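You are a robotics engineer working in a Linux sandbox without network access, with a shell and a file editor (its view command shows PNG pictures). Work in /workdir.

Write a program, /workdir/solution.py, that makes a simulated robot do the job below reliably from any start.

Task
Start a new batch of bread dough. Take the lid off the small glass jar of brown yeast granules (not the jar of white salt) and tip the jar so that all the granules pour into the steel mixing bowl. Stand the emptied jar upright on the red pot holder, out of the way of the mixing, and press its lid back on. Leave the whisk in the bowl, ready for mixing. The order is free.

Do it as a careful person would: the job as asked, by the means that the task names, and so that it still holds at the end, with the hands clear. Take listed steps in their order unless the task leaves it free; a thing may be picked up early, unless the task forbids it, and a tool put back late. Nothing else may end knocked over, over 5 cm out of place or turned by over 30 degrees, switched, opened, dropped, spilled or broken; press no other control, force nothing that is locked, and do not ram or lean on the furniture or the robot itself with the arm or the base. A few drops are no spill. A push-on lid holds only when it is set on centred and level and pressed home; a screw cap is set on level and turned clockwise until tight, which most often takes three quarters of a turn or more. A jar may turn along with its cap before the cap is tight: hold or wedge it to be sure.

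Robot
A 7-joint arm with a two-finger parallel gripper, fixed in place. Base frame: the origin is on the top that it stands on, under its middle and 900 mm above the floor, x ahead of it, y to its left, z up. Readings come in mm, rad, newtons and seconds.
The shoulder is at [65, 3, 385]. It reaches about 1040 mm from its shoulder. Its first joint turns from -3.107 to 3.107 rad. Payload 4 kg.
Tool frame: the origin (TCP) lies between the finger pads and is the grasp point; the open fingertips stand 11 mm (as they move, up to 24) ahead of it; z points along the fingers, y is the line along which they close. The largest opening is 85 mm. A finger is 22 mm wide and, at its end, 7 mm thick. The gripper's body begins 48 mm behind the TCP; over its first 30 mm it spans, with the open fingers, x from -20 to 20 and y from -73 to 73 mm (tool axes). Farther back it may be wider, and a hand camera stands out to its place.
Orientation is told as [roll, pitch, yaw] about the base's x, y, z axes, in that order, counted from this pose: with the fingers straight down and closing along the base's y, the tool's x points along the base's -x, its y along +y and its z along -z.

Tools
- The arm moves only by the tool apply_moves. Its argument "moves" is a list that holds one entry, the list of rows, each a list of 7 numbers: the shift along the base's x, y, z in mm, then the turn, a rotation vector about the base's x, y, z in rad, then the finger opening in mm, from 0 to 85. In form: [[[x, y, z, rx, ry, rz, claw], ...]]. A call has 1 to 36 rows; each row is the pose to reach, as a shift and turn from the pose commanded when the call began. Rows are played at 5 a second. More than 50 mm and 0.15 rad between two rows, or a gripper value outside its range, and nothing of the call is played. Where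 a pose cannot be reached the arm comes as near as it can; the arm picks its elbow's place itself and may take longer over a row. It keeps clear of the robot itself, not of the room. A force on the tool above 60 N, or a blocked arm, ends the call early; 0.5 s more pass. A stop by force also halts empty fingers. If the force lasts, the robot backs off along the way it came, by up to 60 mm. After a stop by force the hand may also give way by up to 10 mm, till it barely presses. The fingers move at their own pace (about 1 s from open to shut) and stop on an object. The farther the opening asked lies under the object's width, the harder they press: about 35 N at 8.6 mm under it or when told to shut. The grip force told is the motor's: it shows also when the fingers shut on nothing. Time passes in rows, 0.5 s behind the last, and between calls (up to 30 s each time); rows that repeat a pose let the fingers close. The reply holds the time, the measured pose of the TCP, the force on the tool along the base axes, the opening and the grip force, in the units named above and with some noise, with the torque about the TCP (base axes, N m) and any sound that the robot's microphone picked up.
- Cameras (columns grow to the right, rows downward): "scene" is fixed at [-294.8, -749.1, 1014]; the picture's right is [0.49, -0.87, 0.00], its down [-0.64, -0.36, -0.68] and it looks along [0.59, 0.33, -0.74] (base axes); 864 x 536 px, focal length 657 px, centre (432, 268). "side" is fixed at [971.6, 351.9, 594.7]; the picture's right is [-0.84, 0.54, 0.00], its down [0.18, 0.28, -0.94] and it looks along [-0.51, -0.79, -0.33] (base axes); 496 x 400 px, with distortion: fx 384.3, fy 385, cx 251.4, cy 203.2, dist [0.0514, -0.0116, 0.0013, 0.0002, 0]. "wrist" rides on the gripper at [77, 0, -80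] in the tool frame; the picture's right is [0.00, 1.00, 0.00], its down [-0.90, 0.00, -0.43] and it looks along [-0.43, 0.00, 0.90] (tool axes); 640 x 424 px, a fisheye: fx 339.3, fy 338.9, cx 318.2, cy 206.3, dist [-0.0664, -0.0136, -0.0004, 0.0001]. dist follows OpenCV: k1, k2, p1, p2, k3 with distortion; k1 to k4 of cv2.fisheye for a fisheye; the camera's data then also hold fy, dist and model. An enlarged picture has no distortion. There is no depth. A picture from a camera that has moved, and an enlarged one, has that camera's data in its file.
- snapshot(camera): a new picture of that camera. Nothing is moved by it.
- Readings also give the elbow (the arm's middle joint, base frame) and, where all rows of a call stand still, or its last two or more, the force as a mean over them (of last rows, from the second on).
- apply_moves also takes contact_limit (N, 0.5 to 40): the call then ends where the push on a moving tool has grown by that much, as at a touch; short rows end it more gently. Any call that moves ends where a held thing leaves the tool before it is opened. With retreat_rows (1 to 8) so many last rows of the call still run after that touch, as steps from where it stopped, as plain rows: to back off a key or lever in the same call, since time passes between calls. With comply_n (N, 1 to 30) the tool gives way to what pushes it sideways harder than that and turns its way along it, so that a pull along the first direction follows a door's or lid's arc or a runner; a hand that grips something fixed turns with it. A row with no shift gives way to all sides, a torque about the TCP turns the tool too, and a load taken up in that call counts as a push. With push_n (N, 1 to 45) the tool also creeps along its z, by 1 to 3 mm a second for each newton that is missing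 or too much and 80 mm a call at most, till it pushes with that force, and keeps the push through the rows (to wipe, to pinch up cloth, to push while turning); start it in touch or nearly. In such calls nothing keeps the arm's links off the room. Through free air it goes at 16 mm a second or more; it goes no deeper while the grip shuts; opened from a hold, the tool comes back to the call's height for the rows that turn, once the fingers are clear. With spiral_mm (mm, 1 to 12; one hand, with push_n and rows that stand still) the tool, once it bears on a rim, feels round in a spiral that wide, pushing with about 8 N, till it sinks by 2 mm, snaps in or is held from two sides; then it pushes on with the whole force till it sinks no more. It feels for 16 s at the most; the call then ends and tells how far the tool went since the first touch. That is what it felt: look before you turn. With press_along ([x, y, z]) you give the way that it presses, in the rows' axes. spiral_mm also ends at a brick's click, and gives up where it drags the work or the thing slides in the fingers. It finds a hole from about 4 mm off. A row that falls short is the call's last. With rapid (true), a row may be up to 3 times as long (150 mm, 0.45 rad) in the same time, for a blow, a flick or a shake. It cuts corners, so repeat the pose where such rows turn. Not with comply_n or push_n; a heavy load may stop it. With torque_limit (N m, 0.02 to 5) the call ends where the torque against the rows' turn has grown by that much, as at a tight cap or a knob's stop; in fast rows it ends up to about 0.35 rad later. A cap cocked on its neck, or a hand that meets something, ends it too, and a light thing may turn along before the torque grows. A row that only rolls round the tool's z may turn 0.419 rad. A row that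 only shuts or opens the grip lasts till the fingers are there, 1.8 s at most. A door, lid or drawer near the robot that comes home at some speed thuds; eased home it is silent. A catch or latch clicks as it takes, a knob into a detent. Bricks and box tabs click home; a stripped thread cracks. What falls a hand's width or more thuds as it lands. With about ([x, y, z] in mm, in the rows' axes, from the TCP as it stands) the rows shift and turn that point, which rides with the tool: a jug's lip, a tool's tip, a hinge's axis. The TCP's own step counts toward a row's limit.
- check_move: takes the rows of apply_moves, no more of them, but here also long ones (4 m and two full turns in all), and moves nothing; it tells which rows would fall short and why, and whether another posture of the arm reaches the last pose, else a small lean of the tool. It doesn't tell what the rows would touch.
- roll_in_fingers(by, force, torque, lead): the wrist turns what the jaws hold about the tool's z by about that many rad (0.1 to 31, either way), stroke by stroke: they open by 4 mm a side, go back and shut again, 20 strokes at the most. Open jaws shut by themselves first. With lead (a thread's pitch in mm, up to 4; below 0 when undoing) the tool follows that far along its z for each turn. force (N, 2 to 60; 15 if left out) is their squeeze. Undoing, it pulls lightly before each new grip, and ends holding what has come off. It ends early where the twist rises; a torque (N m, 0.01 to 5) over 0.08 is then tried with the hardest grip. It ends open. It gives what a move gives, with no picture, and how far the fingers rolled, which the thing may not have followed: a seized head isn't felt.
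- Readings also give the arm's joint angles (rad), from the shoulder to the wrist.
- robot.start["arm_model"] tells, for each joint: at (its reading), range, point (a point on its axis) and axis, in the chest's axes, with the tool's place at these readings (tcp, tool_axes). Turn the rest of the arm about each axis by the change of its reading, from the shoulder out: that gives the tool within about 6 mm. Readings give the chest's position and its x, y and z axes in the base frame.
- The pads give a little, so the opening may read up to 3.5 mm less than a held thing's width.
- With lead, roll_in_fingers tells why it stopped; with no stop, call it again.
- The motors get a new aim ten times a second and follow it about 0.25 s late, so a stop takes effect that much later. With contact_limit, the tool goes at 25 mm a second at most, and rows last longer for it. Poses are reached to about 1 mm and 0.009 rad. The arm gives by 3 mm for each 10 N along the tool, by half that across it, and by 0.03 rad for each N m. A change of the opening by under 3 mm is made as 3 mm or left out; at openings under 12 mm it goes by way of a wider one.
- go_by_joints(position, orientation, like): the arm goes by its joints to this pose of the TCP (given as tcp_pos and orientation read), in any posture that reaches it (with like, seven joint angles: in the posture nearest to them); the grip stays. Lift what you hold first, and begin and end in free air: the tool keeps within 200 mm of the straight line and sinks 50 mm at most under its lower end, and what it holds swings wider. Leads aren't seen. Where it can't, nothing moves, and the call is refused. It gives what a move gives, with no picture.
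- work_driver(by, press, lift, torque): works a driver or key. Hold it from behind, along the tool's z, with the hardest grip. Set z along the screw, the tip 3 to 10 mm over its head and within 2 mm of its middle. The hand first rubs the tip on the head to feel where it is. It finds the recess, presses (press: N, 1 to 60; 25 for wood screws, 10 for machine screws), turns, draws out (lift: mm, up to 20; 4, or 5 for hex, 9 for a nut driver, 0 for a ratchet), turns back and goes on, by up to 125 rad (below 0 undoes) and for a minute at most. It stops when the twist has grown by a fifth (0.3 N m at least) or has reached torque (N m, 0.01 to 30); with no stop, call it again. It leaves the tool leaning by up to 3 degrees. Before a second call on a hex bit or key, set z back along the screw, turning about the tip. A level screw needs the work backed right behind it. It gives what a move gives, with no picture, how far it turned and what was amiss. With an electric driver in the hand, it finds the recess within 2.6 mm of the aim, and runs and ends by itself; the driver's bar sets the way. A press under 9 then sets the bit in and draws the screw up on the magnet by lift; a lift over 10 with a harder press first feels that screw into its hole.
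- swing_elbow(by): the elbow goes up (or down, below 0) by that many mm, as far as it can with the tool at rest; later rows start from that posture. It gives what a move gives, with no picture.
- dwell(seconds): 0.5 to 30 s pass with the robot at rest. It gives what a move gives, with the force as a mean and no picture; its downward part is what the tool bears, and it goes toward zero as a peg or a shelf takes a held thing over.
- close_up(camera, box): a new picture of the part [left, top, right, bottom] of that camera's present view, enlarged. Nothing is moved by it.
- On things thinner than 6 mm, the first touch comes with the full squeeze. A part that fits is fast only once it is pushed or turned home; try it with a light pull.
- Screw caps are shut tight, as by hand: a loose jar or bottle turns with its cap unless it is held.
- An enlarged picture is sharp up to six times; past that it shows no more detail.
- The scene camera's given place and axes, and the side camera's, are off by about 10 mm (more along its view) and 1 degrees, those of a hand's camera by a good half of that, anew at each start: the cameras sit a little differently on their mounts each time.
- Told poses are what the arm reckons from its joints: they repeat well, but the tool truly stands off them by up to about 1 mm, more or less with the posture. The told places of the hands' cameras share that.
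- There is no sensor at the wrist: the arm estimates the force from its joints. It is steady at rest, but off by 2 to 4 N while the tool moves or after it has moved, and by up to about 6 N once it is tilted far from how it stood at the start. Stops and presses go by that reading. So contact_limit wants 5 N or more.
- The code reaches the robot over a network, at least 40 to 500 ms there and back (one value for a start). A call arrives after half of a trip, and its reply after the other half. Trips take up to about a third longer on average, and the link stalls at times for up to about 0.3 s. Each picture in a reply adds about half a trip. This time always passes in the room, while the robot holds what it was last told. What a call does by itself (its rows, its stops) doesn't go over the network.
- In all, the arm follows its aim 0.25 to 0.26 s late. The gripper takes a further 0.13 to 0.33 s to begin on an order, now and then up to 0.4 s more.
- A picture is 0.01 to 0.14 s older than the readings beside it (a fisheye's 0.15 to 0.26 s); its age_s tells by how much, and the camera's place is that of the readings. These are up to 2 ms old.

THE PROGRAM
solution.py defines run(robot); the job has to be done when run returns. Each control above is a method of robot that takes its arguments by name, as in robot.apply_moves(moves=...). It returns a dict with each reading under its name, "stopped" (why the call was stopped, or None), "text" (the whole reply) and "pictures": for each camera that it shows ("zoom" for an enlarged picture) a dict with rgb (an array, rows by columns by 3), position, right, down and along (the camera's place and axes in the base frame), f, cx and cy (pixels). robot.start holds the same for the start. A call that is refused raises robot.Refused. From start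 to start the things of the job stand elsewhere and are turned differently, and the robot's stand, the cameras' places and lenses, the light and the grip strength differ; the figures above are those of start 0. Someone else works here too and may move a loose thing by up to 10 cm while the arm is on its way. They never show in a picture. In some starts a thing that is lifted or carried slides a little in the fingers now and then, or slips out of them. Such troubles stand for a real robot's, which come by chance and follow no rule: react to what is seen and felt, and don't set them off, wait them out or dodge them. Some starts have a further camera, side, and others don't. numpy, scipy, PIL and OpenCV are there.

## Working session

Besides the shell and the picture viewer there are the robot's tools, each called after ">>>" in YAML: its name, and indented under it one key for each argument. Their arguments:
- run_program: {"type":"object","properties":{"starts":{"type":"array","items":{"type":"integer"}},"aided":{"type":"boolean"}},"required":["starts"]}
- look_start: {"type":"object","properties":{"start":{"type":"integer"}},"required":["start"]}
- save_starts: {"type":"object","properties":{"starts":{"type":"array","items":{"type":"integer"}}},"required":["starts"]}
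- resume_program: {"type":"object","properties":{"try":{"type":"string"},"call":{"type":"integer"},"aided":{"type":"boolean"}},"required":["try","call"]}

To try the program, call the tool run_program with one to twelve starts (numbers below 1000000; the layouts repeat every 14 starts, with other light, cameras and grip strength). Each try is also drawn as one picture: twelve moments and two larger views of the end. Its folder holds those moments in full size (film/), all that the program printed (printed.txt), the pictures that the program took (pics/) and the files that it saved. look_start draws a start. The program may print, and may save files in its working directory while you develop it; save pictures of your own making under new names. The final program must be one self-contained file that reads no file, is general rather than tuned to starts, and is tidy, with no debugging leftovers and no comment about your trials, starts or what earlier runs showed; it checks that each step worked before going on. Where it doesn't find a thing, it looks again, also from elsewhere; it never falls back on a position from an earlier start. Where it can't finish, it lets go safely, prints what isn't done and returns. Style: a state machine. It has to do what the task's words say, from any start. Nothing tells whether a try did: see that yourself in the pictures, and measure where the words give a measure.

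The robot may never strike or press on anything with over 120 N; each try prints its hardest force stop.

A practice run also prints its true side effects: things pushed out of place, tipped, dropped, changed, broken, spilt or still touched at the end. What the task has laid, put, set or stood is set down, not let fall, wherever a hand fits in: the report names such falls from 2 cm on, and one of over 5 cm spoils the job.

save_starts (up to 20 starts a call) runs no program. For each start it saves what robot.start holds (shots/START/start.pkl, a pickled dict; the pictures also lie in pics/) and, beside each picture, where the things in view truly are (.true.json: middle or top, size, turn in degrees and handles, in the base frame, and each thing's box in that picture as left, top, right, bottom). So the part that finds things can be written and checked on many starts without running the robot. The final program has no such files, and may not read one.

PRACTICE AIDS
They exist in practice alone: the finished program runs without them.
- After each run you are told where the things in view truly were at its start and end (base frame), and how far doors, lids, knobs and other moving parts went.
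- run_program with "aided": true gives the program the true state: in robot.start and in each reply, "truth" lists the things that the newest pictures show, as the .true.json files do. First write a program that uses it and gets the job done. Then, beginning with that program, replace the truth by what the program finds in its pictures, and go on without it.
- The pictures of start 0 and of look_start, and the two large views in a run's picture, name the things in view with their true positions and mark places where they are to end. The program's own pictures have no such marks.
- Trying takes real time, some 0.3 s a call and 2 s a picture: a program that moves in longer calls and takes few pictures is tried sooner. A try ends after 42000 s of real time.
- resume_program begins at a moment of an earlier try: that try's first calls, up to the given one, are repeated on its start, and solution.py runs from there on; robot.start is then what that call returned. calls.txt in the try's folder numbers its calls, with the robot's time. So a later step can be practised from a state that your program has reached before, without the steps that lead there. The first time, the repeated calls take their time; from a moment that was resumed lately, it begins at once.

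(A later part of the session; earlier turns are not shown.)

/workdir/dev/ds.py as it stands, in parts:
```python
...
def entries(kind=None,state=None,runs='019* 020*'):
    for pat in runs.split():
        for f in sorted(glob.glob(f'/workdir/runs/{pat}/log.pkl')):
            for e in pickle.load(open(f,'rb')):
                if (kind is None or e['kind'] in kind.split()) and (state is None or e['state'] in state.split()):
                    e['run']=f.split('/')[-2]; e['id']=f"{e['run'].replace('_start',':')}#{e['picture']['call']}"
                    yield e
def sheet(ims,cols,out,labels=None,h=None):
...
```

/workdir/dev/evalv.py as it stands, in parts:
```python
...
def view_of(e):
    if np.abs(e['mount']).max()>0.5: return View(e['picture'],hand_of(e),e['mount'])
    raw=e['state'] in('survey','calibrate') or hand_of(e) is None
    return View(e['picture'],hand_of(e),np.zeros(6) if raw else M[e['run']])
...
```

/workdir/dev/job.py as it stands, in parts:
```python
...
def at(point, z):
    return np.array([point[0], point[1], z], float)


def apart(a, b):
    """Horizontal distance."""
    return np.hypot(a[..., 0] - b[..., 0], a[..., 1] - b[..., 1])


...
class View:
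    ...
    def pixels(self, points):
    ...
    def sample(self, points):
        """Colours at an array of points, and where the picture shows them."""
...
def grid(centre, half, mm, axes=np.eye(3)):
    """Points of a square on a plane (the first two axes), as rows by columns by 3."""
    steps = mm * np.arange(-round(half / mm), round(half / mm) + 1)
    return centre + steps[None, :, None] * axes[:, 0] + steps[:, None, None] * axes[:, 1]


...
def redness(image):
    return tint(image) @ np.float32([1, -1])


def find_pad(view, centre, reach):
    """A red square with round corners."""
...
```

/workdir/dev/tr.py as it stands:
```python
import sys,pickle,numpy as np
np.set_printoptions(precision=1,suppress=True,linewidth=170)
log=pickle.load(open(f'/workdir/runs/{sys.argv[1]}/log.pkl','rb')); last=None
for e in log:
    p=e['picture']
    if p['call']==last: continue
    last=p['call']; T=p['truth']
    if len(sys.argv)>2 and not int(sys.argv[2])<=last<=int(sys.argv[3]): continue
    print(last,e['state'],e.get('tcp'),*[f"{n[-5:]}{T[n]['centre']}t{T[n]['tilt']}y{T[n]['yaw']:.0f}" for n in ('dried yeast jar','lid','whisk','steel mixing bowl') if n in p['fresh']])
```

>>> run_program:
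  starts: [148,149,150,151,152,153,154]
  aided: true

```text
start 148: the program ran to its end; ended at 351 s after 184 calls; force stops 0; side effects: none; picture: runs/034_start148/film.png
truly, at the start (base frame, mm): dried yeast jar middle [600.0, 0.0, 37.0], turned 180.0 degrees; steel mixing bowl middle [850.0, -10.0, 63.0], turned 180.0 degrees; pot holder middle [436.0, 54.0, 6.0], turned -175.0 degrees; whisk middle [645.0, -230.0, 27.0], turned 180.0 degrees
truly, at the end (base frame, mm): dried yeast jar middle [433.0, 69.0, 47.0], turned 105.0 degrees; steel mixing bowl middle [847.0, -16.0, 63.0], turned 179.0 degrees; pot holder middle [436.0, 54.0, 6.0], turned -175.0 degrees; whisk middle [872.0, 32.0, 97.0], turned -119.0 degrees; kitchen scale middle [895.0, -250.0, 9.0], turned -177.0 degrees
truly, parts that move: middle bench cupboard drawer slides from 0 (shut) to 475 (open) mm: 0 at the start, 0 to 0 on the way, 0 at the end; kitchen scale tare button slides from 0 (shut) to 2 (open) mm: -0 at the start, -0 to -0 on the way, -0 at the end; top left bench unit drawer slides from 0 (shut) to 475 (open) mm: 0 at the start, 0 to 0 on the way, 0 at the end; dial turns from 0 (shut) to 355 (open) degrees: 0 at the start, 0 to 0 on the way, 0 at the end; second left bench unit drawer slides from 0 (shut) to 475 (open) mm: 0 at the start, 0 to 0 on the way, 0 at the end
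survey calibrate open_jar [41 z195.4 heard: pop] park_lid [44 z31.0 ] grip_jar <open jar [78.3 13.3]> 
   DIFF 56 grip_jar find_open_jar 45.0 None [587.   2.  74.]
grip_jar: the open jar is not under the hand
seek_jar grip_jar 
   DIFF 68 grip_jar find_open_jar 45.0 [583.3  -1.3  74. ] [587.   2.  74.]
pour <bowl [ 27.8 -22. ]> pour: the bowl is 36 mm from where it was seen
pour stand_jar [98 z54.8 ] check_jar fetch_lid <lid [-22.8 -84.6]> 
   DIFF 113 fetch_lid find_lid 45.0 None [654.  97.  26.]
fetch_lid: the lid is not under the hand
fetch_lid set_lid inspect_l press_lid [145 z126.6 heard: snap] pick_whis <whisk [21.8 -1.7]> place_whi [175 z175.2 ] check_whi The job is done.
mount [ 3.8 -2.8 -1.1  0.4 -0.1 -0.2]

start 149: the program ran to its end; ended at 402 s after 221 calls; force stops 0; side effects: none; picture: runs/034_start149/film.png
truly, at the start (base frame, mm): dried yeast jar middle [424.0, 424.0, 37.0], turned -135.0 degrees; steel mixing bowl middle [641.0, 700.0, 63.0], turned 48.0 degrees; pot holder middle [229.0, 229.0, 6.0], turned 63.0 degrees; whisk middle [618.0, 294.0, 27.0], turned -135.0 degrees
truly, at the end (base frame, mm): dried yeast jar middle [242.0, 223.0, 47.0], turned -85.0 degrees; steel mixing bowl middle [640.0, 700.0, 63.0], turned 48.0 degrees; pot holder middle [229.0, 229.0, 6.0], turned 63.0 degrees; whisk middle [667.0, 656.0, 99.0], turned 117.0 degrees; kitchen scale tare button middle [709.0, 473.0, 19.0], slid to -0.0 (shut 0.0, open 2.0); kitchen scale middle [810.0, 456.0, 9.0], turned -132.0 degrees
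truly, parts that move: middle bench cupboard drawer slides from 0 (shut) to 475 (open) mm: 0 at the start, 0 to 0 on the way, 0 at the end; kitchen scale tare button slides from 0 (shut) to 2 (open) mm: -0 at the start, -0 to -0 on the way, -0 at the end; top left bench unit drawer slides from 0 (shut) to 475 (open) mm: 0 at the start, 0 to 0 on the way, 0 at the end; dial turns from 0 (shut) to 355 (open) degrees: 0 at the start, 0 to 0 on the way, 0 at the end; second left bench unit drawer slides from 0 (shut) to 475 (open) mm: 0 at the start, 0 to 0 on the way, 0 at the end
survey calibrate open_jar [41 z194.9 heard: pop] park_lid [44 z30.9 ] grip_jar 
   DIFF 56 grip_jar find_open_jar 45.0 [416.4 407.4  74. ] [415. 413.  74.]
pour 
  !! 59 apply_moves [415.1, 412.4, 109.7] [4.3, -0.6, -3.6] 58.4 stopped in row 4: the held thing left the tool; the commanded pose is now the measured one 
pour: the open jar has left the fingers
seek_jar grip_jar 
   DIFF 72 grip_jar find_open_jar 45.0 [419.9 404.   74. ] [418. 410.  74.]
pour stand_jar 
   DIFF 97 stand_jar find_pad 130.0 [262.2 236.3  12. ] [229. 229.  12.]
[98 z62.3 ] check_jar fetch_lid <lid [-10.3  60.4]> 
   DIFF 113 fetch_lid find_lid 45.0 None [286. 414.  26.]
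fetch_lid: the lid is not under the hand
fetch_lid set_lid [133 z110.7 ] inspect_l press_lid [145 z126.7 heard: snap] pick_whis <bowl [-57.4 -59.3]> place_whi place_whisk: the bowl is 82 mm from where it was seen
[176 z27.3 ] check_whi check_whisk: the whisk is not seen in the bowl
pick_whis place_whi check_whi The job is done.
mount [-3.4 -1.8  4.8  0.3 -0.  -0.5]

start 150: the program ran to its end; ended at 398 s after 217 calls; force stops 0; side effects: none; picture: runs/034_start150/film.png
truly, at the start (base frame, mm): dried yeast jar middle [700.0, -50.0, 37.0], turned 180.0 degrees; steel mixing bowl middle [1001.0, -29.0, 63.0], turned 92.0 degrees; pot holder middle [527.0, -68.0, 6.0], turned 17.0 degrees; whisk middle [745.0, -280.0, 27.0], turned 180.0 degrees
truly, at the end (base frame, mm): dried yeast jar middle [531.0, -79.0, 47.0], turned 132.0 degrees; steel mixing bowl middle [1082.0, -23.0, 63.0], turned 91.0 degrees; pot holder middle [527.0, -68.0, 6.0], turned 17.0 degrees; whisk middle [1058.0, 25.0, 96.0], turned -66.0 degrees; kitchen scale middle [995.0, -300.0, 9.0], turned -177.0 degrees
truly, parts that move: middle bench cupboard drawer slides from 0 (shut) to 475 (open) mm: 0 at the start, 0 to 0 on the way, 0 at the end; kitchen scale tare button slides from 0 (shut) to 2 (open) mm: -0 at the start, -0 to -0 on the way, -0 at the end; top left bench unit drawer slides from 0 (shut) to 475 (open) mm: 0 at the start, 0 to 0 on the way, 0 at the end; second left bench unit drawer slides from 0 (shut) to 475 (open) mm: 0 at the start, 0 to 0 on the way, 0 at the end; dial turns from 0 (shut) to 355 (open) degrees: 0 at the start, 0 to 0 on the way, 0 at the end
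survey calibrate open_jar [41 z195.2 heard: pop] park_lid [44 z30.6 ] grip_jar pour <bowl [18.2 36.5]> pour: the bowl is out of reach
pour stand_jar [87 z50.9 ] check_jar fetch_lid <lid [ 16.2 -95.3]> 
   DIFF 102 fetch_lid find_lid 45.0 None [816.  24.  26.]
fetch_lid: the lid is not under the hand
fetch_lid set_lid inspect_l press_lid [130 z126.4 heard: snap] pick_whis <bowl [-40.5  17. ]> <whisk [  3.8 -44.6]> pick_whisk: the whisk is 50 mm from where it was seen
pick_whis lay_whisk [172 z28.0 ] pick_whis 
   DIFF 194 pick_whisk find_whisk 45.0 [430.5  47.1  18. ] [456.7  52.3  14. ]
place_whi check_whi The job is done.
mount [ 1.3 -0.1  3.7  0.3  0.9 -0.3]

start 151: the program ran to its end; ended at 438 s after 225 calls; force stops 0; side effects: none; picture: runs/034_start151/film.png
truly, at the start (base frame, mm): dried yeast jar middle [650.0, 0.0, 37.0], turned 180.0 degrees; steel mixing bowl middle [900.0, -10.0, 63.0], turned 180.0 degrees; pot holder middle [381.0, 21.0, 6.0], turned 157.0 degrees; whisk middle [695.0, -230.0, 27.0], turned 180.0 degrees
truly, at the end (base frame, mm): dried yeast jar middle [419.0, 16.0, 47.0], turned 144.0 degrees; steel mixing bowl middle [900.0, -10.0, 63.0], turned 180.0 degrees; pot holder middle [381.0, 21.0, 6.0], turned 157.0 degrees; whisk middle [930.0, 30.0, 100.0], turned -130.0 degrees; kitchen scale middle [945.0, -250.0, 9.0], turned -177.0 degrees
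truly, parts that move: middle bench cupboard drawer slides from 0 (shut) to 475 (open) mm: 0 at the start, 0 to 0 on the way, 0 at the end; kitchen scale tare button slides from 0 (shut) to 2 (open) mm: -0 at the start, -0 to -0 on the way, -0 at the end; top left bench unit drawer slides from 0 (shut) to 475 (open) mm: 0 at the start, 0 to 0 on the way, 0 at the end; dial turns from 0 (shut) to 355 (open) degrees: 0 at the start, 0 to 0 on the way, 0 at the end; second left bench unit drawer slides from 0 (shut) to 475 (open) mm: 0 at the start, 0 to 0 on the way, 0 at the end
survey calibrate open_jar <yeast jar [-21.   75.7]> 
   DIFF 38 open_jar find_closed_jar 45.0 None [650.   0.  90.]
open_jar: the yeast jar is not under the hand
inspect_j 
   DIFF 42 inspect_jar find_closed_jar 130.0 [651.1  -4.1  84.8] [650.   0.  90.]
open_jar [54 z206.3 heard: pop] park_lid [57 z30.5 ] grip_jar pour <bowl [-50.8  -1.4]> pour: the bowl is 52 mm from where it was seen
pour stand_jar <pot holder [ 32.4 -19.8]> 
   DIFF 98 stand_jar find_pad 130.0 None [381.  21.  12.]
[99 z51.3 ] check_jar fetch_lid <lid [-71.    4.9]> 
   DIFF 116 fetch_lid find_lid 45.0 None [523. -48.  26.]
fetch_lid: the lid is not under the hand
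fetch_lid set_lid [141 z110.7 ] inspect_l press_lid [149 z126.0 heard: snap] pick_whis <bowl [18.8 57.3]> 
   DIFF 166 pick_whisk find_whisk 45.0 [ 735.3 -225.9   18. ] [ 705. -228.   14.]
place_whi place_whisk: the bowl is 61 mm from where it was seen
check_whi check_whisk: the whisk is not seen in the bowl
pick_whis place_whi check_whi The job is done.
mount [-3.3  5.1 -6.9 -0.2 -0.2  0.4]

start 152: the program ran to its end; ended at 474 s after 231 calls; force stops 0; side effects: none; picture: runs/034_start152/film.png
truly, at the start (base frame, mm): dried yeast jar middle [700.0, -50.0, 37.0], turned 180.0 degrees; steel mixing bowl middle [950.0, -60.0, 63.0], turned 180.0 degrees; pot holder middle [432.0, 3.0, 6.0], turned -17.0 degrees; whisk middle [785.0, -391.0, 27.0], turned -102.0 degrees; dough ball middle [381.0, -397.0, 28.0]; glass baking dish middle [375.0, -431.0, 32.0], turned 83.0 degrees; dough ball middle [439.0, -401.0, 25.0]; dough ball middle [321.0, -452.0, 28.0]; dough ball middle [388.0, -466.0, 27.0]
truly, at the end (base frame, mm): dried yeast jar middle [454.0, -56.0, 47.0], turned 125.0 degrees; steel mixing bowl middle [950.0, -60.0, 63.0], turned 180.0 degrees; pot holder middle [432.0, 3.0, 6.0], turned -17.0 degrees; whisk middle [905.0, -92.0, 96.0], turned 33.0 degrees; kitchen scale tare button middle [935.0, -217.0, 19.0], slid to -0.0 (shut 0.0, open 2.0); kitchen scale middle [995.0, -300.0, 9.0], turned -177.0 degrees
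truly, parts that move: middle bench cupboard drawer slides from 0 (shut) to 475 (open) mm: 0 at the start, 0 to 0 on the way, 0 at the end; kitchen scale tare button slides from 0 (shut) to 2 (open) mm: -0 at the start, -0 to -0 on the way, -0 at the end; top left bench unit drawer slides from 0 (shut) to 475 (open) mm: 0 at the start, 0 to 0 on the way, 0 at the end; dial turns from 0 (shut) to 355 (open) degrees: 0 at the start, 0 to 0 on the way, 0 at the end
survey calibrate open_jar [39 z194.1 heard: pop] park_lid [42 z29.4 ] grip_jar <open jar [42.4 23.2]> 
   DIFF 54 grip_jar find_open_jar 45.0 None [693. -50.  74.]
grip_jar: the open jar is not under the hand
seek_jar grip_jar pour <bowl [-26.   17.1]> pour: the bowl is 32 mm from where it was seen
pour stand_jar <pot holder [ 24.6 -45.5]> 
   DIFF 95 stand_jar find_pad 130.0 None [432.   3.  12.]
[96 z51.7 ] check_jar fetch_lid <lid [-39.6 -38.9]> 
   DIFF 113 fetch_lid find_lid 45.0 None [ 563. -104.   26.]
fetch_lid: the lid is not under the hand
fetch_lid set_lid [136 z108.5 heard: snap] inspect_l press_lid [144 z125.6 ] pick_whis <bowl [ 23.6 -33.2]> <whisk [-37.5  38. ]> pick_whisk: the whisk is 49 mm from where it was seen
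pick_whis 
   DIFF 177 pick_whisk find_whisk 45.0 [ 789.3 -359.5   18. ] [ 785.4 -381.5   14. ]
lay_whisk pick_whis place_whi check_whi The job is done.
mount [ 3.2  3.8 -4.7  0.1 -0.  -0. ]

start 153: the program ran to its end; ended at 603 s after 306 calls; force stops 0; side effects: none; picture: runs/034_start153/film.png
truly, at the start (base frame, mm): dried yeast jar middle [424.0, 354.0, 37.0], turned -135.0 degrees; steel mixing bowl middle [686.0, 678.0, 63.0], turned -44.0 degrees; pot holder middle [271.0, 132.0, 6.0], turned 127.0 degrees; whisk middle [750.0, 144.0, 27.0], turned 136.0 degrees
truly, at the end (base frame, mm): dried yeast jar middle [277.0, 146.0, 47.0], turned 83.0 degrees; steel mixing bowl middle [686.0, 678.0, 63.0], turned -44.0 degrees; pot holder middle [271.0, 132.0, 6.0], turned 127.0 degrees; whisk middle [807.0, 200.0, 25.0], turned 133.0 degrees; dial middle [894.0, 179.0, 48.0], turned to 0.4 degrees (shut 0.0, open 355.0); kitchen timer middle [894.0, 179.0, 17.0], turned -106.0 degrees; lid middle [1032.0, 269.0, 77.0], turned -135.0 degrees; lid middle [1177.0, 223.0, 268.0], turned -115.0 degrees; salt jar middle [1032.0, 269.0, 37.0], turned -135.0 degrees; kitchen scale middle [810.0, 386.0, 9.0], turned -132.0 degrees; plastic dough tub middle [637.0, -25.0, 63.0], turned 118.0 degrees; sunflower oil bottle middle [1177.0, 223.0, 137.0], turned -115.0 degrees; kitchen scale tare button middle [709.0, 402.0, 19.0], slid to -0.0 (shut 0.0, open 2.0); tub lid middle [885.0, -82.0, 4.0], turned -135.0 degrees; bread dough middle [630.0, -36.0, 21.0]
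truly, parts that move: middle bench cupboard drawer slides from 0 (shut) to 475 (open) mm: 0 at the start, 0 to 0 on the way, 0 at the end; kitchen scale tare button slides from 0 (shut) to 2 (open) mm: -0 at the start, -0 to -0 on the way, -0 at the end; top left bench unit drawer slides from 0 (shut) to 475 (open) mm: 0 at the start, 0 to 0 on the way, 0 at the end; dial turns from 0 (shut) to 355 (open) degrees: 0 at the start, 0 to 0.4 on the way, 0.4 at the end
survey calibrate open_jar <yeast jar [ 1.6 31.8]> open_jar: the yeast jar is 32 mm from where it was seen
inspect_j open_jar open_jar: the lid has not come off
[59 z95.7 ] inspect_j open_jar [78 z186.7 heard: pop] park_lid [83 z30.9 ] grip_jar <open jar [-87.   23.9]> 
   DIFF 95 grip_jar find_open_jar 45.0 None [412. 343.  74.]
grip_jar: the open jar is not under the hand
seek_jar 
   DIFF 100 seek_jar find_open_jar 180.0 [409.7 346.3  74. ] [412. 343.  74.]
grip_jar pour stand_jar [133 z59.4 ] check_jar fetch_lid <lid [24.  32.2]> fetch_lid: the lid is 40 mm from where it was seen
fetch_lid set_lid [171 z111.8 ] inspect_l press_lid [183 z126.6 heard: snap] pick_whis <whisk [-25.2  -2.6]> pick_whisk: the whisk is 24 mm from where it was seen
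pick_whis place_whi 
  !! 220 apply_moves [832.4, 62.1, 99.7] [1.3, -0.1, -0.8] 0.0 stopped in row 4: the held thing left the tool; the commanded pose is now the measured one 
place_whisk: the whisk has left the fingers
check_whi check_whisk: the whisk is not seen in the bowl
pick_whis 
   DIFF 243 pick_whisk find_whisk 45.0 None [822.5 202.5  14. ]
pick_whisk: the whisk is not under the hand
pick_whis [263 z79.8 ] pick_whisk: the fingers met something above the whisk's handle
pick_whis [282 z80.6 ] pick_whisk: the fingers met something above the whisk's handle
pick_whis [301 z78.8 ] pick_whisk: the fingers met something above the whisk's handle
Not done: the whisk is not in the bowl.
mount [ 1.4 -0.7 -4.1 -0.3 -0.5  0.3]

start 154: the program ran to its end; ended at 489 s after 268 calls; force stops 0; side effects: none; picture: runs/034_start154/film.png
truly, at the start (base frame, mm): dried yeast jar middle [424.0, -495.0, 37.0], turned 135.0 degrees; steel mixing bowl middle [720.0, -764.0, 63.0], turned -137.0 degrees; pot holder middle [135.0, -231.0, 6.0], turned 84.0 degrees; whisk middle [355.0, -704.0, 27.0], turned 55.0 degrees; lid middle [424.0, -495.0, 77.0], turned 135.0 degrees
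truly, at the end (base frame, mm): dried yeast jar middle [160.0, -254.0, 47.0], turned 31.0 degrees; steel mixing bowl middle [722.0, -762.0, 63.0], turned -137.0 degrees; pot holder middle [135.0, -231.0, 6.0], turned 84.0 degrees; whisk middle [672.0, -782.0, 96.0], turned 25.0 degrees; kitchen scale tare button middle [473.0, -780.0, 19.0], slid to -0.0 (shut 0.0, open 2.0); kitchen scale middle [456.0, -880.0, 9.0], turned 138.0 degrees
truly, parts that move: middle bench cupboard drawer slides from 0 (shut) to 475 (open) mm: 0 at the start, 0 to 0 on the way, 0 at the end; kitchen scale tare button slides from 0 (shut) to 2 (open) mm: -0 at the start, -0 to -0 on the way, -0 at the end; top left bench unit drawer slides from 0 (shut) to 475 (open) mm: 0 at the start, 0 to 0 on the way, 0 at the end; dial turns from 0 (shut) to 355 (open) degrees: 0 at the start, 0 to 0 on the way, 0 at the end; second left bench unit drawer slides from 0 (shut) to 475 (open) mm: 0 at the start, 0 to 0 on the way, 0 at the end
survey 
   DIFF 1 survey find_bowl 750.0 None [ 720. -764.  125.]
calibrate open_jar 
   DIFF 30 open_jar find_pad 130.0 None [ 135. -231.   12.]
<yeast jar [ 85.1 -11.5]> 
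   DIFF 38 open_jar find_closed_jar 45.0 None [ 424. -495.   90.]
open_jar: the yeast jar is not under the hand
inspect_j open_jar 
   DIFF 44 open_jar find_pad 130.0 None [ 135. -231.   12.]
[54 z206.3 heard: pop] park_lid [57 z30.1 ] grip_jar <open jar [ 24.  -71.8]> 
   DIFF 69 grip_jar find_open_jar 45.0 None [ 423. -493.   74.]
grip_jar: the open jar is not under the hand
seek_jar grip_jar 
   DIFF 81 grip_jar find_open_jar 45.0 [ 420.7 -489.3   74. ] [ 423. -493.   74.]
pour stand_jar <pot holder [ 9.8 25.2]> stand_jar: the pot holder is 30 mm from where it was seen
stand_jar [116 z50.0 ] check_jar fetch_lid <lid [-33.8 -87.7]> 
   DIFF 131 fetch_lid find_lid 45.0 None [ 404. -360.   26.]
fetch_lid: the lid is not under the hand
fetch_lid set_lid [151 z110.9 ] inspect_l press_lid [163 z126.2 heard: snap] pick_whis 
   DIFF 169 pick_whisk find_pad 130.0 None [ 135. -231.   12.]
<bowl [-18.1 -34.9]> <whisk [-37.8 -55.1]> 
   DIFF 180 pick_whisk find_whisk 45.0 None [ 351.2 -713.7   14. ]
pick_whisk: the whisk is not under the hand
pick_whis 
   DIFF 185 pick_whisk find_pad 130.0 None [ 135. -231.   12.]
lay_whisk pick_whis 
   DIFF 216 pick_whisk find_pad 130.0 None [ 135. -231.   12.]
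pick_whisk: the whisk is 71 mm from where it was seen
pick_whis 
   DIFF 234 pick_whisk find_pad 130.0 None [ 135. -231.   12.]
place_whi check_whi The job is done.
mount [ 2.2  4.2 -6.7 -0.2 -0.5  0. ]
```

```bash
cd /workdir/dev; export PYTHONPATH=.:$PYTHONPATH; python3 tr.py 034_start150 | cut -c1-220 | awk '{print $1,$2,$3,$4,$5,$6,$(NF-2),$(NF-1),$NF}' | head -32; python3 tr.py 034_start154 160 270 | sed 's/t jar[^ ]* [^ ]* [^ ]* //' | cut -c1-200; python3 tr.py 034_start153 195 310 | sed 's/t jar[^ ]* [^ ]* [^ ]* //'| cut -c1-200
```

```text
1 survey [449.3 -97.2 473.6] t bowl[1001.0, -29.0, 63.0]t0y92
4 survey [684.3 10.6 494.5] t bowl[1001.0, -29.0, 63.0]t0y92
7 calibrate [585.6 -73.7 183.2] t bowl[1001.0, -29.0, 63.0]t0y92
12 calibrate [691.3 -52.2 179.1] t bowl[1001.0, -29.0, 63.0]t0y92
17 calibrate [683.3 -18.7 184.2] t bowl[1001.0, -29.0, 63.0]t0y92
22 calibrate [658.7 -48.8 364.2] t bowl[1001.0, -29.0, 63.0]t0y92
26 calibrate [678.5 -82.5 184.3] t bowl[1001.0, -29.0, 63.0]t0y92
30 open_jar [682.7 -50.6 494.9] t bowl[1001.0, -29.0, 63.0]t0y92
31 open_jar [682.7 -50.6 494.9] t bowl[1001.0, -29.0, 63.0]t0y92
33 open_jar [658.8 -48.8 183.7] t bowl[1001.0, -29.0, 63.0]t0y92
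38 open_jar [696.6 -49.1 120. ] bowl[1001.0, -29.0, 63.0]t0y92
51 grip_jar [665.9 -47.8 177.6] t bowl[1082.0, -23.0, 63.0]t0y91
56 grip_jar [668.6 -48.7 98.4] t bowl[1082.0, -23.0, 63.0]t0y91
63 pour [833.7 -23.2 308.7] t bowl[1082.0, -23.0, 63.0]t0y91
65 pour [910.4 -18.8 307.5] t bowl[1082.0, -23.0, 63.0]t0y91
67 pour [929.9 11.8 308.2] t bowl[1082.0, -23.0, 63.0]t0y91
69 pour [912.4 -18.7 308.7] t bowl[1082.0, -23.0, 63.0]t0y91
71 pour [979.5 -23.2 234.6] t bowl[1082.0, -23.0, 63.0]t0y91
82 stand_jar [380.4 98.2 245.3] t bowl[1082.0, -23.0, 63.0]t0y91
86 stand_jar [529.2 -78.6 112.2] t bowl[1082.0, -23.0, 63.0]t0y91
94 check_jar [496.2 -73.5 190.8] t bowl[1082.0, -23.0, 63.0]t0y91
95 check_jar None t jar[530.0, -79.0, bowl[1082.0, -23.0, 63.0]t0y91
99 fetch_lid [783.2 23. 160.6] t bowl[1082.0, -23.0, 63.0]t0y91
102 fetch_lid [831.5 -71.2 56.5] t bowl[1082.0, -23.0, 63.0]t0y91
106 fetch_lid [797.9 -67.9 160.7] t bowl[1082.0, -23.0, 63.0]t0y91
108 fetch_lid [782.5 23.9 160.5] t bowl[1082.0, -23.0, 63.0]t0y91
111 fetch_lid [816. 24.6 56.8] t bowl[1082.0, -23.0, 63.0]t0y91
118 set_lid [442.6 -63.6 190.1] t bowl[1082.0, -23.0, 63.0]t0y91
119 set_lid [442.6 -63.6 190.1] t bowl[1082.0, -23.0, 63.0]t0y91
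118 set_lid [442.6 -63.6 190.1] t bowl[1082.0, -23.0, 63.0]t0y91
126 inspect_lid [495.1 -72.8 196.7] t bowl[1082.0, -23.0, 63.0]t0y91
136 pick_whisk [682.2 -51.2 494.7] t bowl[1082.0, -23.0, 63.0]t0y91
169 pick_whisk [ 434.4 -499.7  494.8] whisk[355.0, -704.0, 27.0]t0y55  bowl[720.0, -764.0, 63.0]t0y-137
172 pick_whisk [ 649.2 -677.   305. ] whisk[355.0, -704.0, 27.0]t0y55  bowl[720.0, -764.0, 63.0]t0y-137
175 pick_whisk [ 315.3 -642.6  242.3] lid[160.0, -254.0, 87.0]t1y-138 whisk[355.0, -704.0, 27.0]t0y55  bowl[720.0, -764.0, 63.0]t0y-137
180 pick_whisk [ 291.1 -800.4   70. ] lid[339.0, -1103.0, 77.0]t0y135 whisk[355.0, -704.0, 27.0]t0y55  bowl[720.0, -764.0, 63.0]t0y-137
185 pick_whisk [ 435.2 -500.4  494.9] whisk[355.0, -704.0, 27.0]t0y55  bowl[720.0, -764.0, 63.0]t0y-137
188 pick_whisk [ 646.8 -674.8  304.4] whisk[355.0, -704.0, 27.0]t0y55  bowl[720.0, -764.0, 63.0]t0y-137
191 pick_whisk [ 284.2 -694.7  242. ] lid[339.0, -1103.0, 77.0]t0y135 whisk[355.0, -704.0, 27.0]t0y55  bowl[720.0, -764.0, 63.0]t0y-137
193 pick_whisk [ 320.8 -634.9  242.6] lid[160.0, -254.0, 87.0]t1y-138 whisk[355.0, -704.0, 27.0]t0y55  bowl[720.0, -764.0, 63.0]t0y-137
198 pick_whisk [ 329.1 -748.4   68. ] lid[339.0, -1103.0, 77.0]t0y135 whisk[355.0, -704.0, 27.0]t0y55  bowl[720.0, -764.0, 63.0]t0y-137
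216 pick_whisk [ 435.5 -499.5  493.9] whisk[315.0, -346.0, 27.0]t0y100  bowl[720.0, -764.0, 63.0]t0y-137
219 pick_whisk [ 645.9 -677.3  304.4] whisk[315.0, -346.0, 27.0]t0y100  bowl[720.0, -764.0, 63.0]t0y-137
222 pick_whisk [ 279.4 -324.4  243. ] lid[160.0, -254.0, 87.0]t1y-138 whisk[315.0, -346.0, 27.0]t0y100  bowl[720.0, -764.0, 63.0]t0y-137
224 pick_whisk [ 271.4 -294.6  242.6] lid[160.0, -254.0, 87.0]t1y-138 whisk[315.0, -346.0, 27.0]t0y100  bowl[720.0, -764.0, 63.0]t0y-137
229 pick_whisk [ 343.8 -469.7   67. ] lid[160.0, -254.0, 87.0]t1y-138 whisk[319.0, -441.0, 27.0]t0y100  bowl[720.0, -764.0, 63.0]t0y-137
234 pick_whisk [ 434.6 -499.8  495.1] whisk[319.0, -441.0, 27.0]t0y100  bowl[720.0, -764.0, 63.0]t0y-137
237 pick_whisk [ 648.7 -677.1  305. ] whisk[319.0, -441.0, 27.0]t0y100  bowl[720.0, -764.0, 63.0]t0y-137
240 pick_whisk [ 275.9 -362.4  242.8] lid[160.0, -254.0, 87.0]t1y-138 whisk[319.0, -441.0, 27.0]t0y100  bowl[720.0, -764.0, 63.0]t0y-137
245 pick_whisk [ 345.5 -564.    67. ] lid[160.0, -254.0, 87.0]t1y-138 whisk[319.0, -441.0, 27.0]t0y100  bowl[720.0, -764.0, 63.0]t0y-137
255 place_whisk [ 694.8 -648.7  324.5] whisk[791.0, -602.0, 255.0]t84y26  bowl[720.0, -764.0, 63.0]t0y-137
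267 check_whisk [ 645.4 -676.2  304.7] whisk[672.0, -782.0, 96.0]t80y25  bowl[722.0, -762.0, 63.0]t0y-137
195 pick_whisk [676.4 118.9 242.3] whisk[750.0, 144.0, 27.0]t0y136  bowl[686.0, 678.0, 63.0]t0y-44
200 pick_whisk [809.7  55.6  71. ] lid[1032.0, 269.0, 77.0]t0y-135 whisk[750.0, 144.0, 27.0]t0y136  bowl[686.0, 678.0, 63.0]t0y-44
205 pick_whisk [506.4 438.3 494.8] whisk[750.0, 144.0, 27.0]t0y136  bowl[686.0, 678.0, 63.0]t0y-44
208 pick_whisk [637.  627.1 304.4] whisk[750.0, 144.0, 27.0]t0y136  bowl[686.0, 678.0, 63.0]t0y-44
211 pick_whisk [677.8 120.4 242.3] whisk[750.0, 144.0, 27.0]t0y136  bowl[686.0, 678.0, 63.0]t0y-44
216 pick_whisk [832.5  61.8  69.3] lid[1032.0, 269.0, 77.0]t0y-135 whisk[750.0, 144.0, 27.0]t0y136  bowl[686.0, 678.0, 63.0]t0y-44
227 check_whisk [637.5 624.1 305.8] whisk[754.0, 146.0, 27.0]t0y136  bowl[686.0, 678.0, 63.0]t0y-44
230 pick_whisk [505.8 437.7 494.7] whisk[754.0, 146.0, 27.0]t0y136  bowl[686.0, 678.0, 63.0]t0y-44
233 pick_whisk [636.6 626.5 305.3] whisk[754.0, 146.0, 27.0]t0y136  bowl[686.0, 678.0, 63.0]t0y-44
236 pick_whisk [747.   56.4 241.6] lid[1032.0, 269.0, 77.0]t0y-135 whisk[754.0, 146.0, 27.0]t0y136  bowl[686.0, 678.0, 63.0]t0y-44
238 pick_whisk [681.5 121.6 242.8] whisk[754.0, 146.0, 27.0]t0y136  bowl[686.0, 678.0, 63.0]t0y-44
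243 pick_whisk [837.   61.6  70. ] lid[1032.0, 269.0, 77.0]t0y-135 whisk[809.0, 203.0, 25.0]t36y135  bowl[686.0, 678.0, 63.0]t0y-44
248 pick_whisk [505.8 437.5 494. ] whisk[809.0, 203.0, 25.0]t36y135  bowl[686.0, 678.0, 63.0]t0y-44
251 pick_whisk [637.2 626.3 304.8] whisk[809.0, 203.0, 25.0]t36y135  bowl[686.0, 678.0, 63.0]t0y-44
254 pick_whisk [684.  119.6 241.6] whisk[809.0, 203.0, 25.0]t36y135  bowl[686.0, 678.0, 63.0]t0y-44
256 pick_whisk [741.5 175.4 242.6] lid[1177.0, 223.0, 268.0]t0y-115 whisk[809.0, 203.0, 25.0]t36y135  bowl[686.0, 678.0, 63.0]t0y-44
261 pick_whisk [850.1 173.1  70.2] lid[1177.0, 223.0, 268.0]t0y-115 whisk[809.0, 203.0, 25.0]t36y135  bowl[686.0, 678.0, 63.0]t0y-44
269 pick_whisk [506.4 437.5 494.1] whisk[809.0, 203.0, 25.0]t36y135  bowl[686.0, 678.0, 63.0]t0y-44
272 pick_whisk [637.5 626.7 305.9] whisk[809.0, 203.0, 25.0]t36y135  bowl[686.0, 678.0, 63.0]t0y-44
275 pick_whisk [744.3 176.  243.1] lid[1177.0, 223.0, 268.0]t0y-115 whisk[809.0, 203.0, 25.0]t36y135  bowl[686.0, 678.0, 63.0]t0y-44
280 pick_whisk [851.1 173.6  70.9] lid[1177.0, 223.0, 268.0]t0y-115 whisk[809.0, 203.0, 25.0]t36y135  bowl[686.0, 678.0, 63.0]t0y-44
288 pick_whisk [506.1 438.3 494.3] whisk[808.0, 203.0, 25.0]t36y135  bowl[686.0, 678.0, 63.0]t0y-44
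291 pick_whisk [637.2 626.9 305. ] whisk[808.0, 203.0, 25.0]t36y135  bowl[686.0, 678.0, 63.0]t0y-44
294 pick_whisk [744.  177.1 242.7] lid[1177.0, 223.0, 268.0]t0y-115 whisk[808.0, 203.0, 25.0]t36y135  bowl[686.0, 678.0, 63.0]t0y-44
299 pick_whisk [849.1 171.2  70.2] lid[1177.0, 223.0, 268.0]t0y-115 whisk[808.0, 203.0, 25.0]t36y135  bowl[686.0, 678.0, 63.0]t0y-44
```

View /workdir/runs/034_start153/film.png

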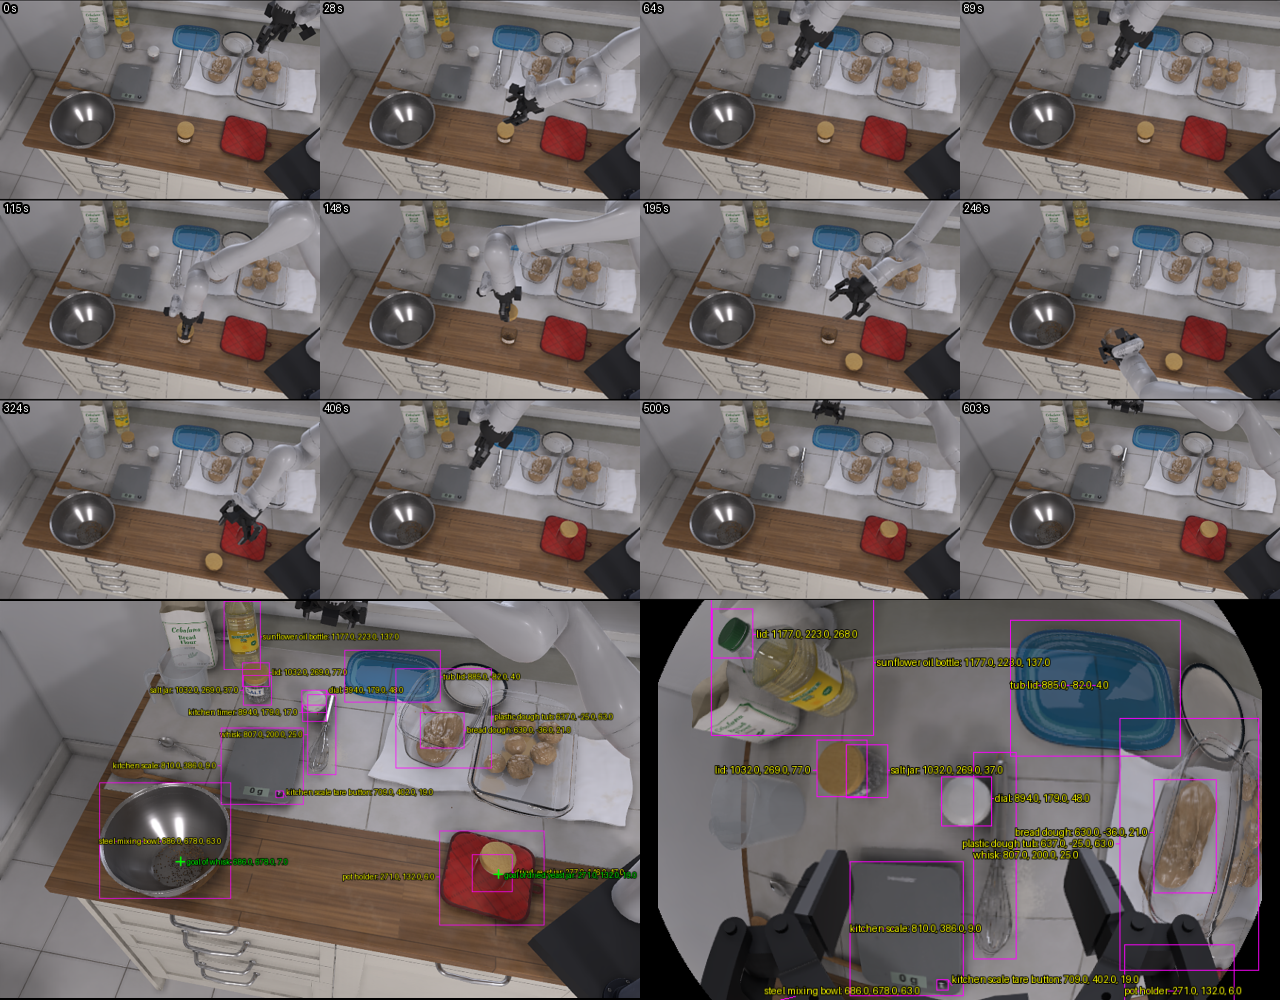

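View /workdir/runs/034_start150/film.png

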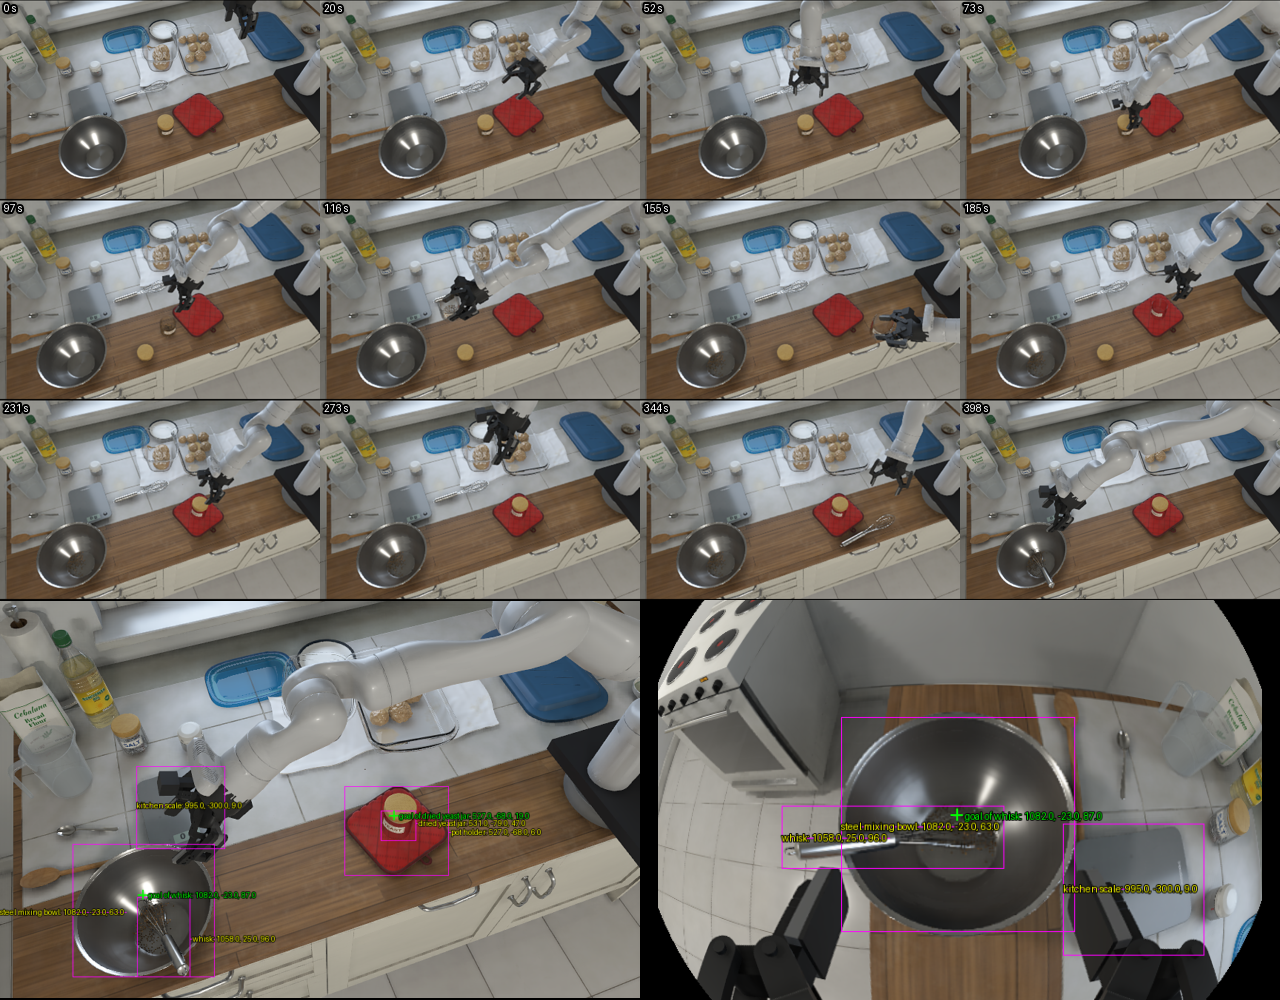

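```bash
cd /workdir/dev; export PYTHONPATH=.:$PYTHONPATH; cat > /tmp/t3.py <<'EOF'
from evalv import *
ims=[];L=[]
for e in entries('find_pad','stand_jar','034*'):
    if e['tcp'][2]<150 or len(ims)<2:
        v=view_of(e); im=e['picture']['rgb'].copy(); t=e['true']
        cv2.drawMarker(im,tuple(int(x) for x in v.pixels(t[0])),(0,255,0),0,14,1); ims.append(im); L.append(e['id'])
sheet(ims[:9],3,'/tmp/v/a.png',L,280)
EOF
python3 /tmp/t3.py
```

```text
(no output)
```

View /tmp/v/a.png

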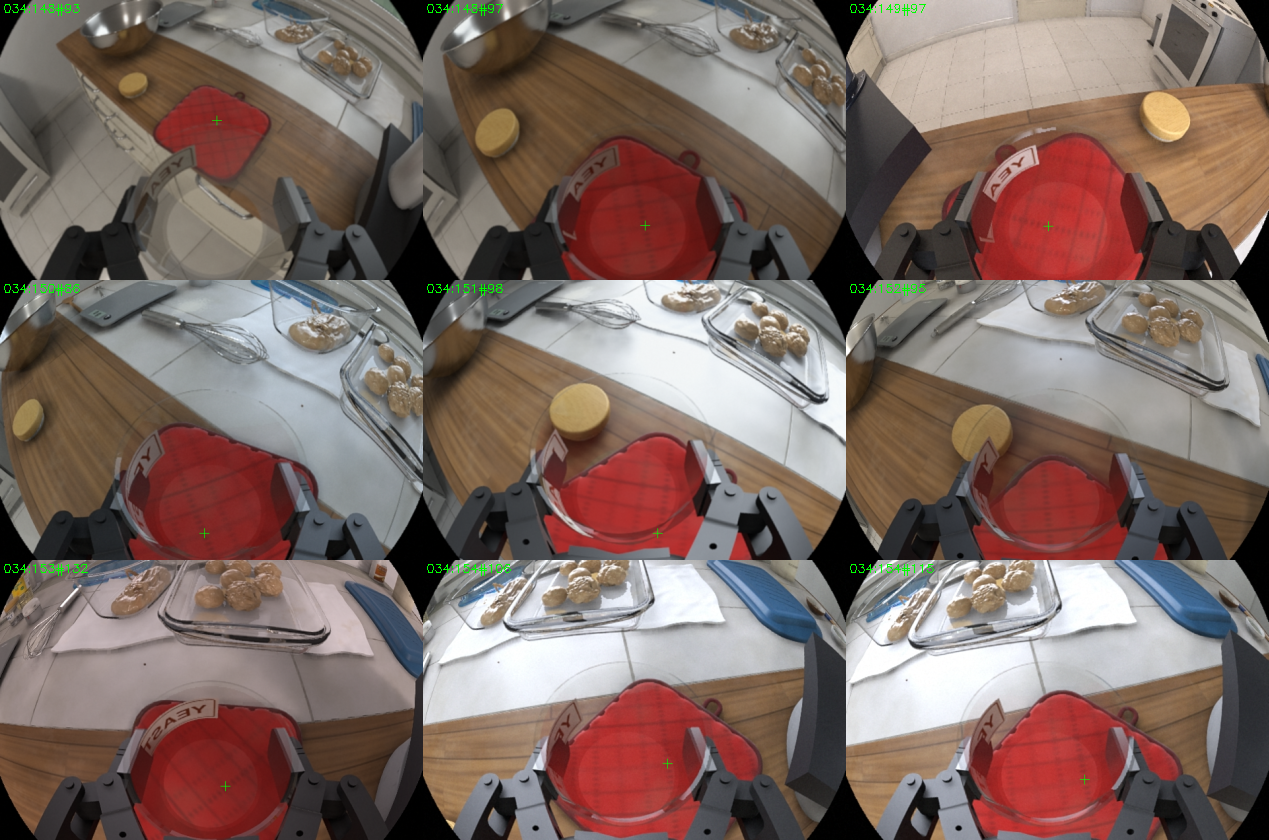

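```bash
cd /workdir/dev; export PYTHONPATH=.:$PYTHONPATH; cat > /tmp/t4.py <<'EOF'
from evalv import *
for e in entries('find_pad','stand_jar','028* 029* 030* 031* 032* 033* 034*'):
    if e['tcp'][2]<150:
        v=view_of(e); t=e['true']; r=find_pad(v,e['centre'],45.)
        spot=at(e['tcp'],12); P=grid(spot,40,2); im,seen=v.sample(P); m=seen&(apart(P,spot)<40)
        print(e['id'],round(apart(t[0],e['centre'])),r and round(apart(r.place,e['centre'])),round(100*(redness(im)[m]>0.3).mean()),round(m.sum()/12.5),end=' | ')
EOF
python3 /tmp/t4.py
```

```text
028:100#78 0 12 100 100 | 028:104#76 0 13 100 83 | 028:105#76 0 13 100 96 | 028:110#76 0 12 100 100 | 028:111#97 0 11 100 89 | 028:99#78 0 12 100 85 | 029:113#92 12 4 100 82 | 029:114#79 12 6 100 78 | 029:115#78 14 3 100 98 | 029:116#76 13 3 100 91 | 030:117#107 9 3 99 92 | 030:118#78 13 4 100 86 | 030:120#80 14 6 100 92 | 030:121#109 13 22 100 100 | 030:122#78 13 4 100 99 | 030:123#80 14 6 100 100 | 030:124#78 11 7 100 99 | 030:125#81 14 6 100 99 | 030:126#81 13 7 100 80 | 031:127#227 15 None 46 95 | 031:127#254 15 None 71 96 | 031:127#294 14 0 100 95 | 031:128#206 11 6 100 100 | 031:131#225 13 9 100 99 | 031:134#245 14 4 99 98 | 032:129#162 15 7 100 90 | 032:133#202 10 9 100 94 | 032:135#179 12 4 100 100 | 032:136#160 11 12 100 99 | 032:139#162 12 3 100 83 | 032:140#162 15 4 100 86 | 033:141#81 15 3 100 100 | 033:142#79 11 8 100 90 | 033:143#81 14 3 100 80 | 033:144#81 11 3 100 98 | 033:145#79 13 9 100 84 | 033:146#79 13 4 100 94 | 033:147#79 13 9 100 97 | 034:148#97 13 6 100 99 | 034:149#97 13 24 100 100 | 034:150#86 12 4 100 97 | 034:151#98 39 None 100 80 | 034:152#95 64 None 100 97 | 034:153#132 14 3 100 93 | 034:154#106 33 30 100 88 | 034:154#115 14 4 100 86 | 
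```

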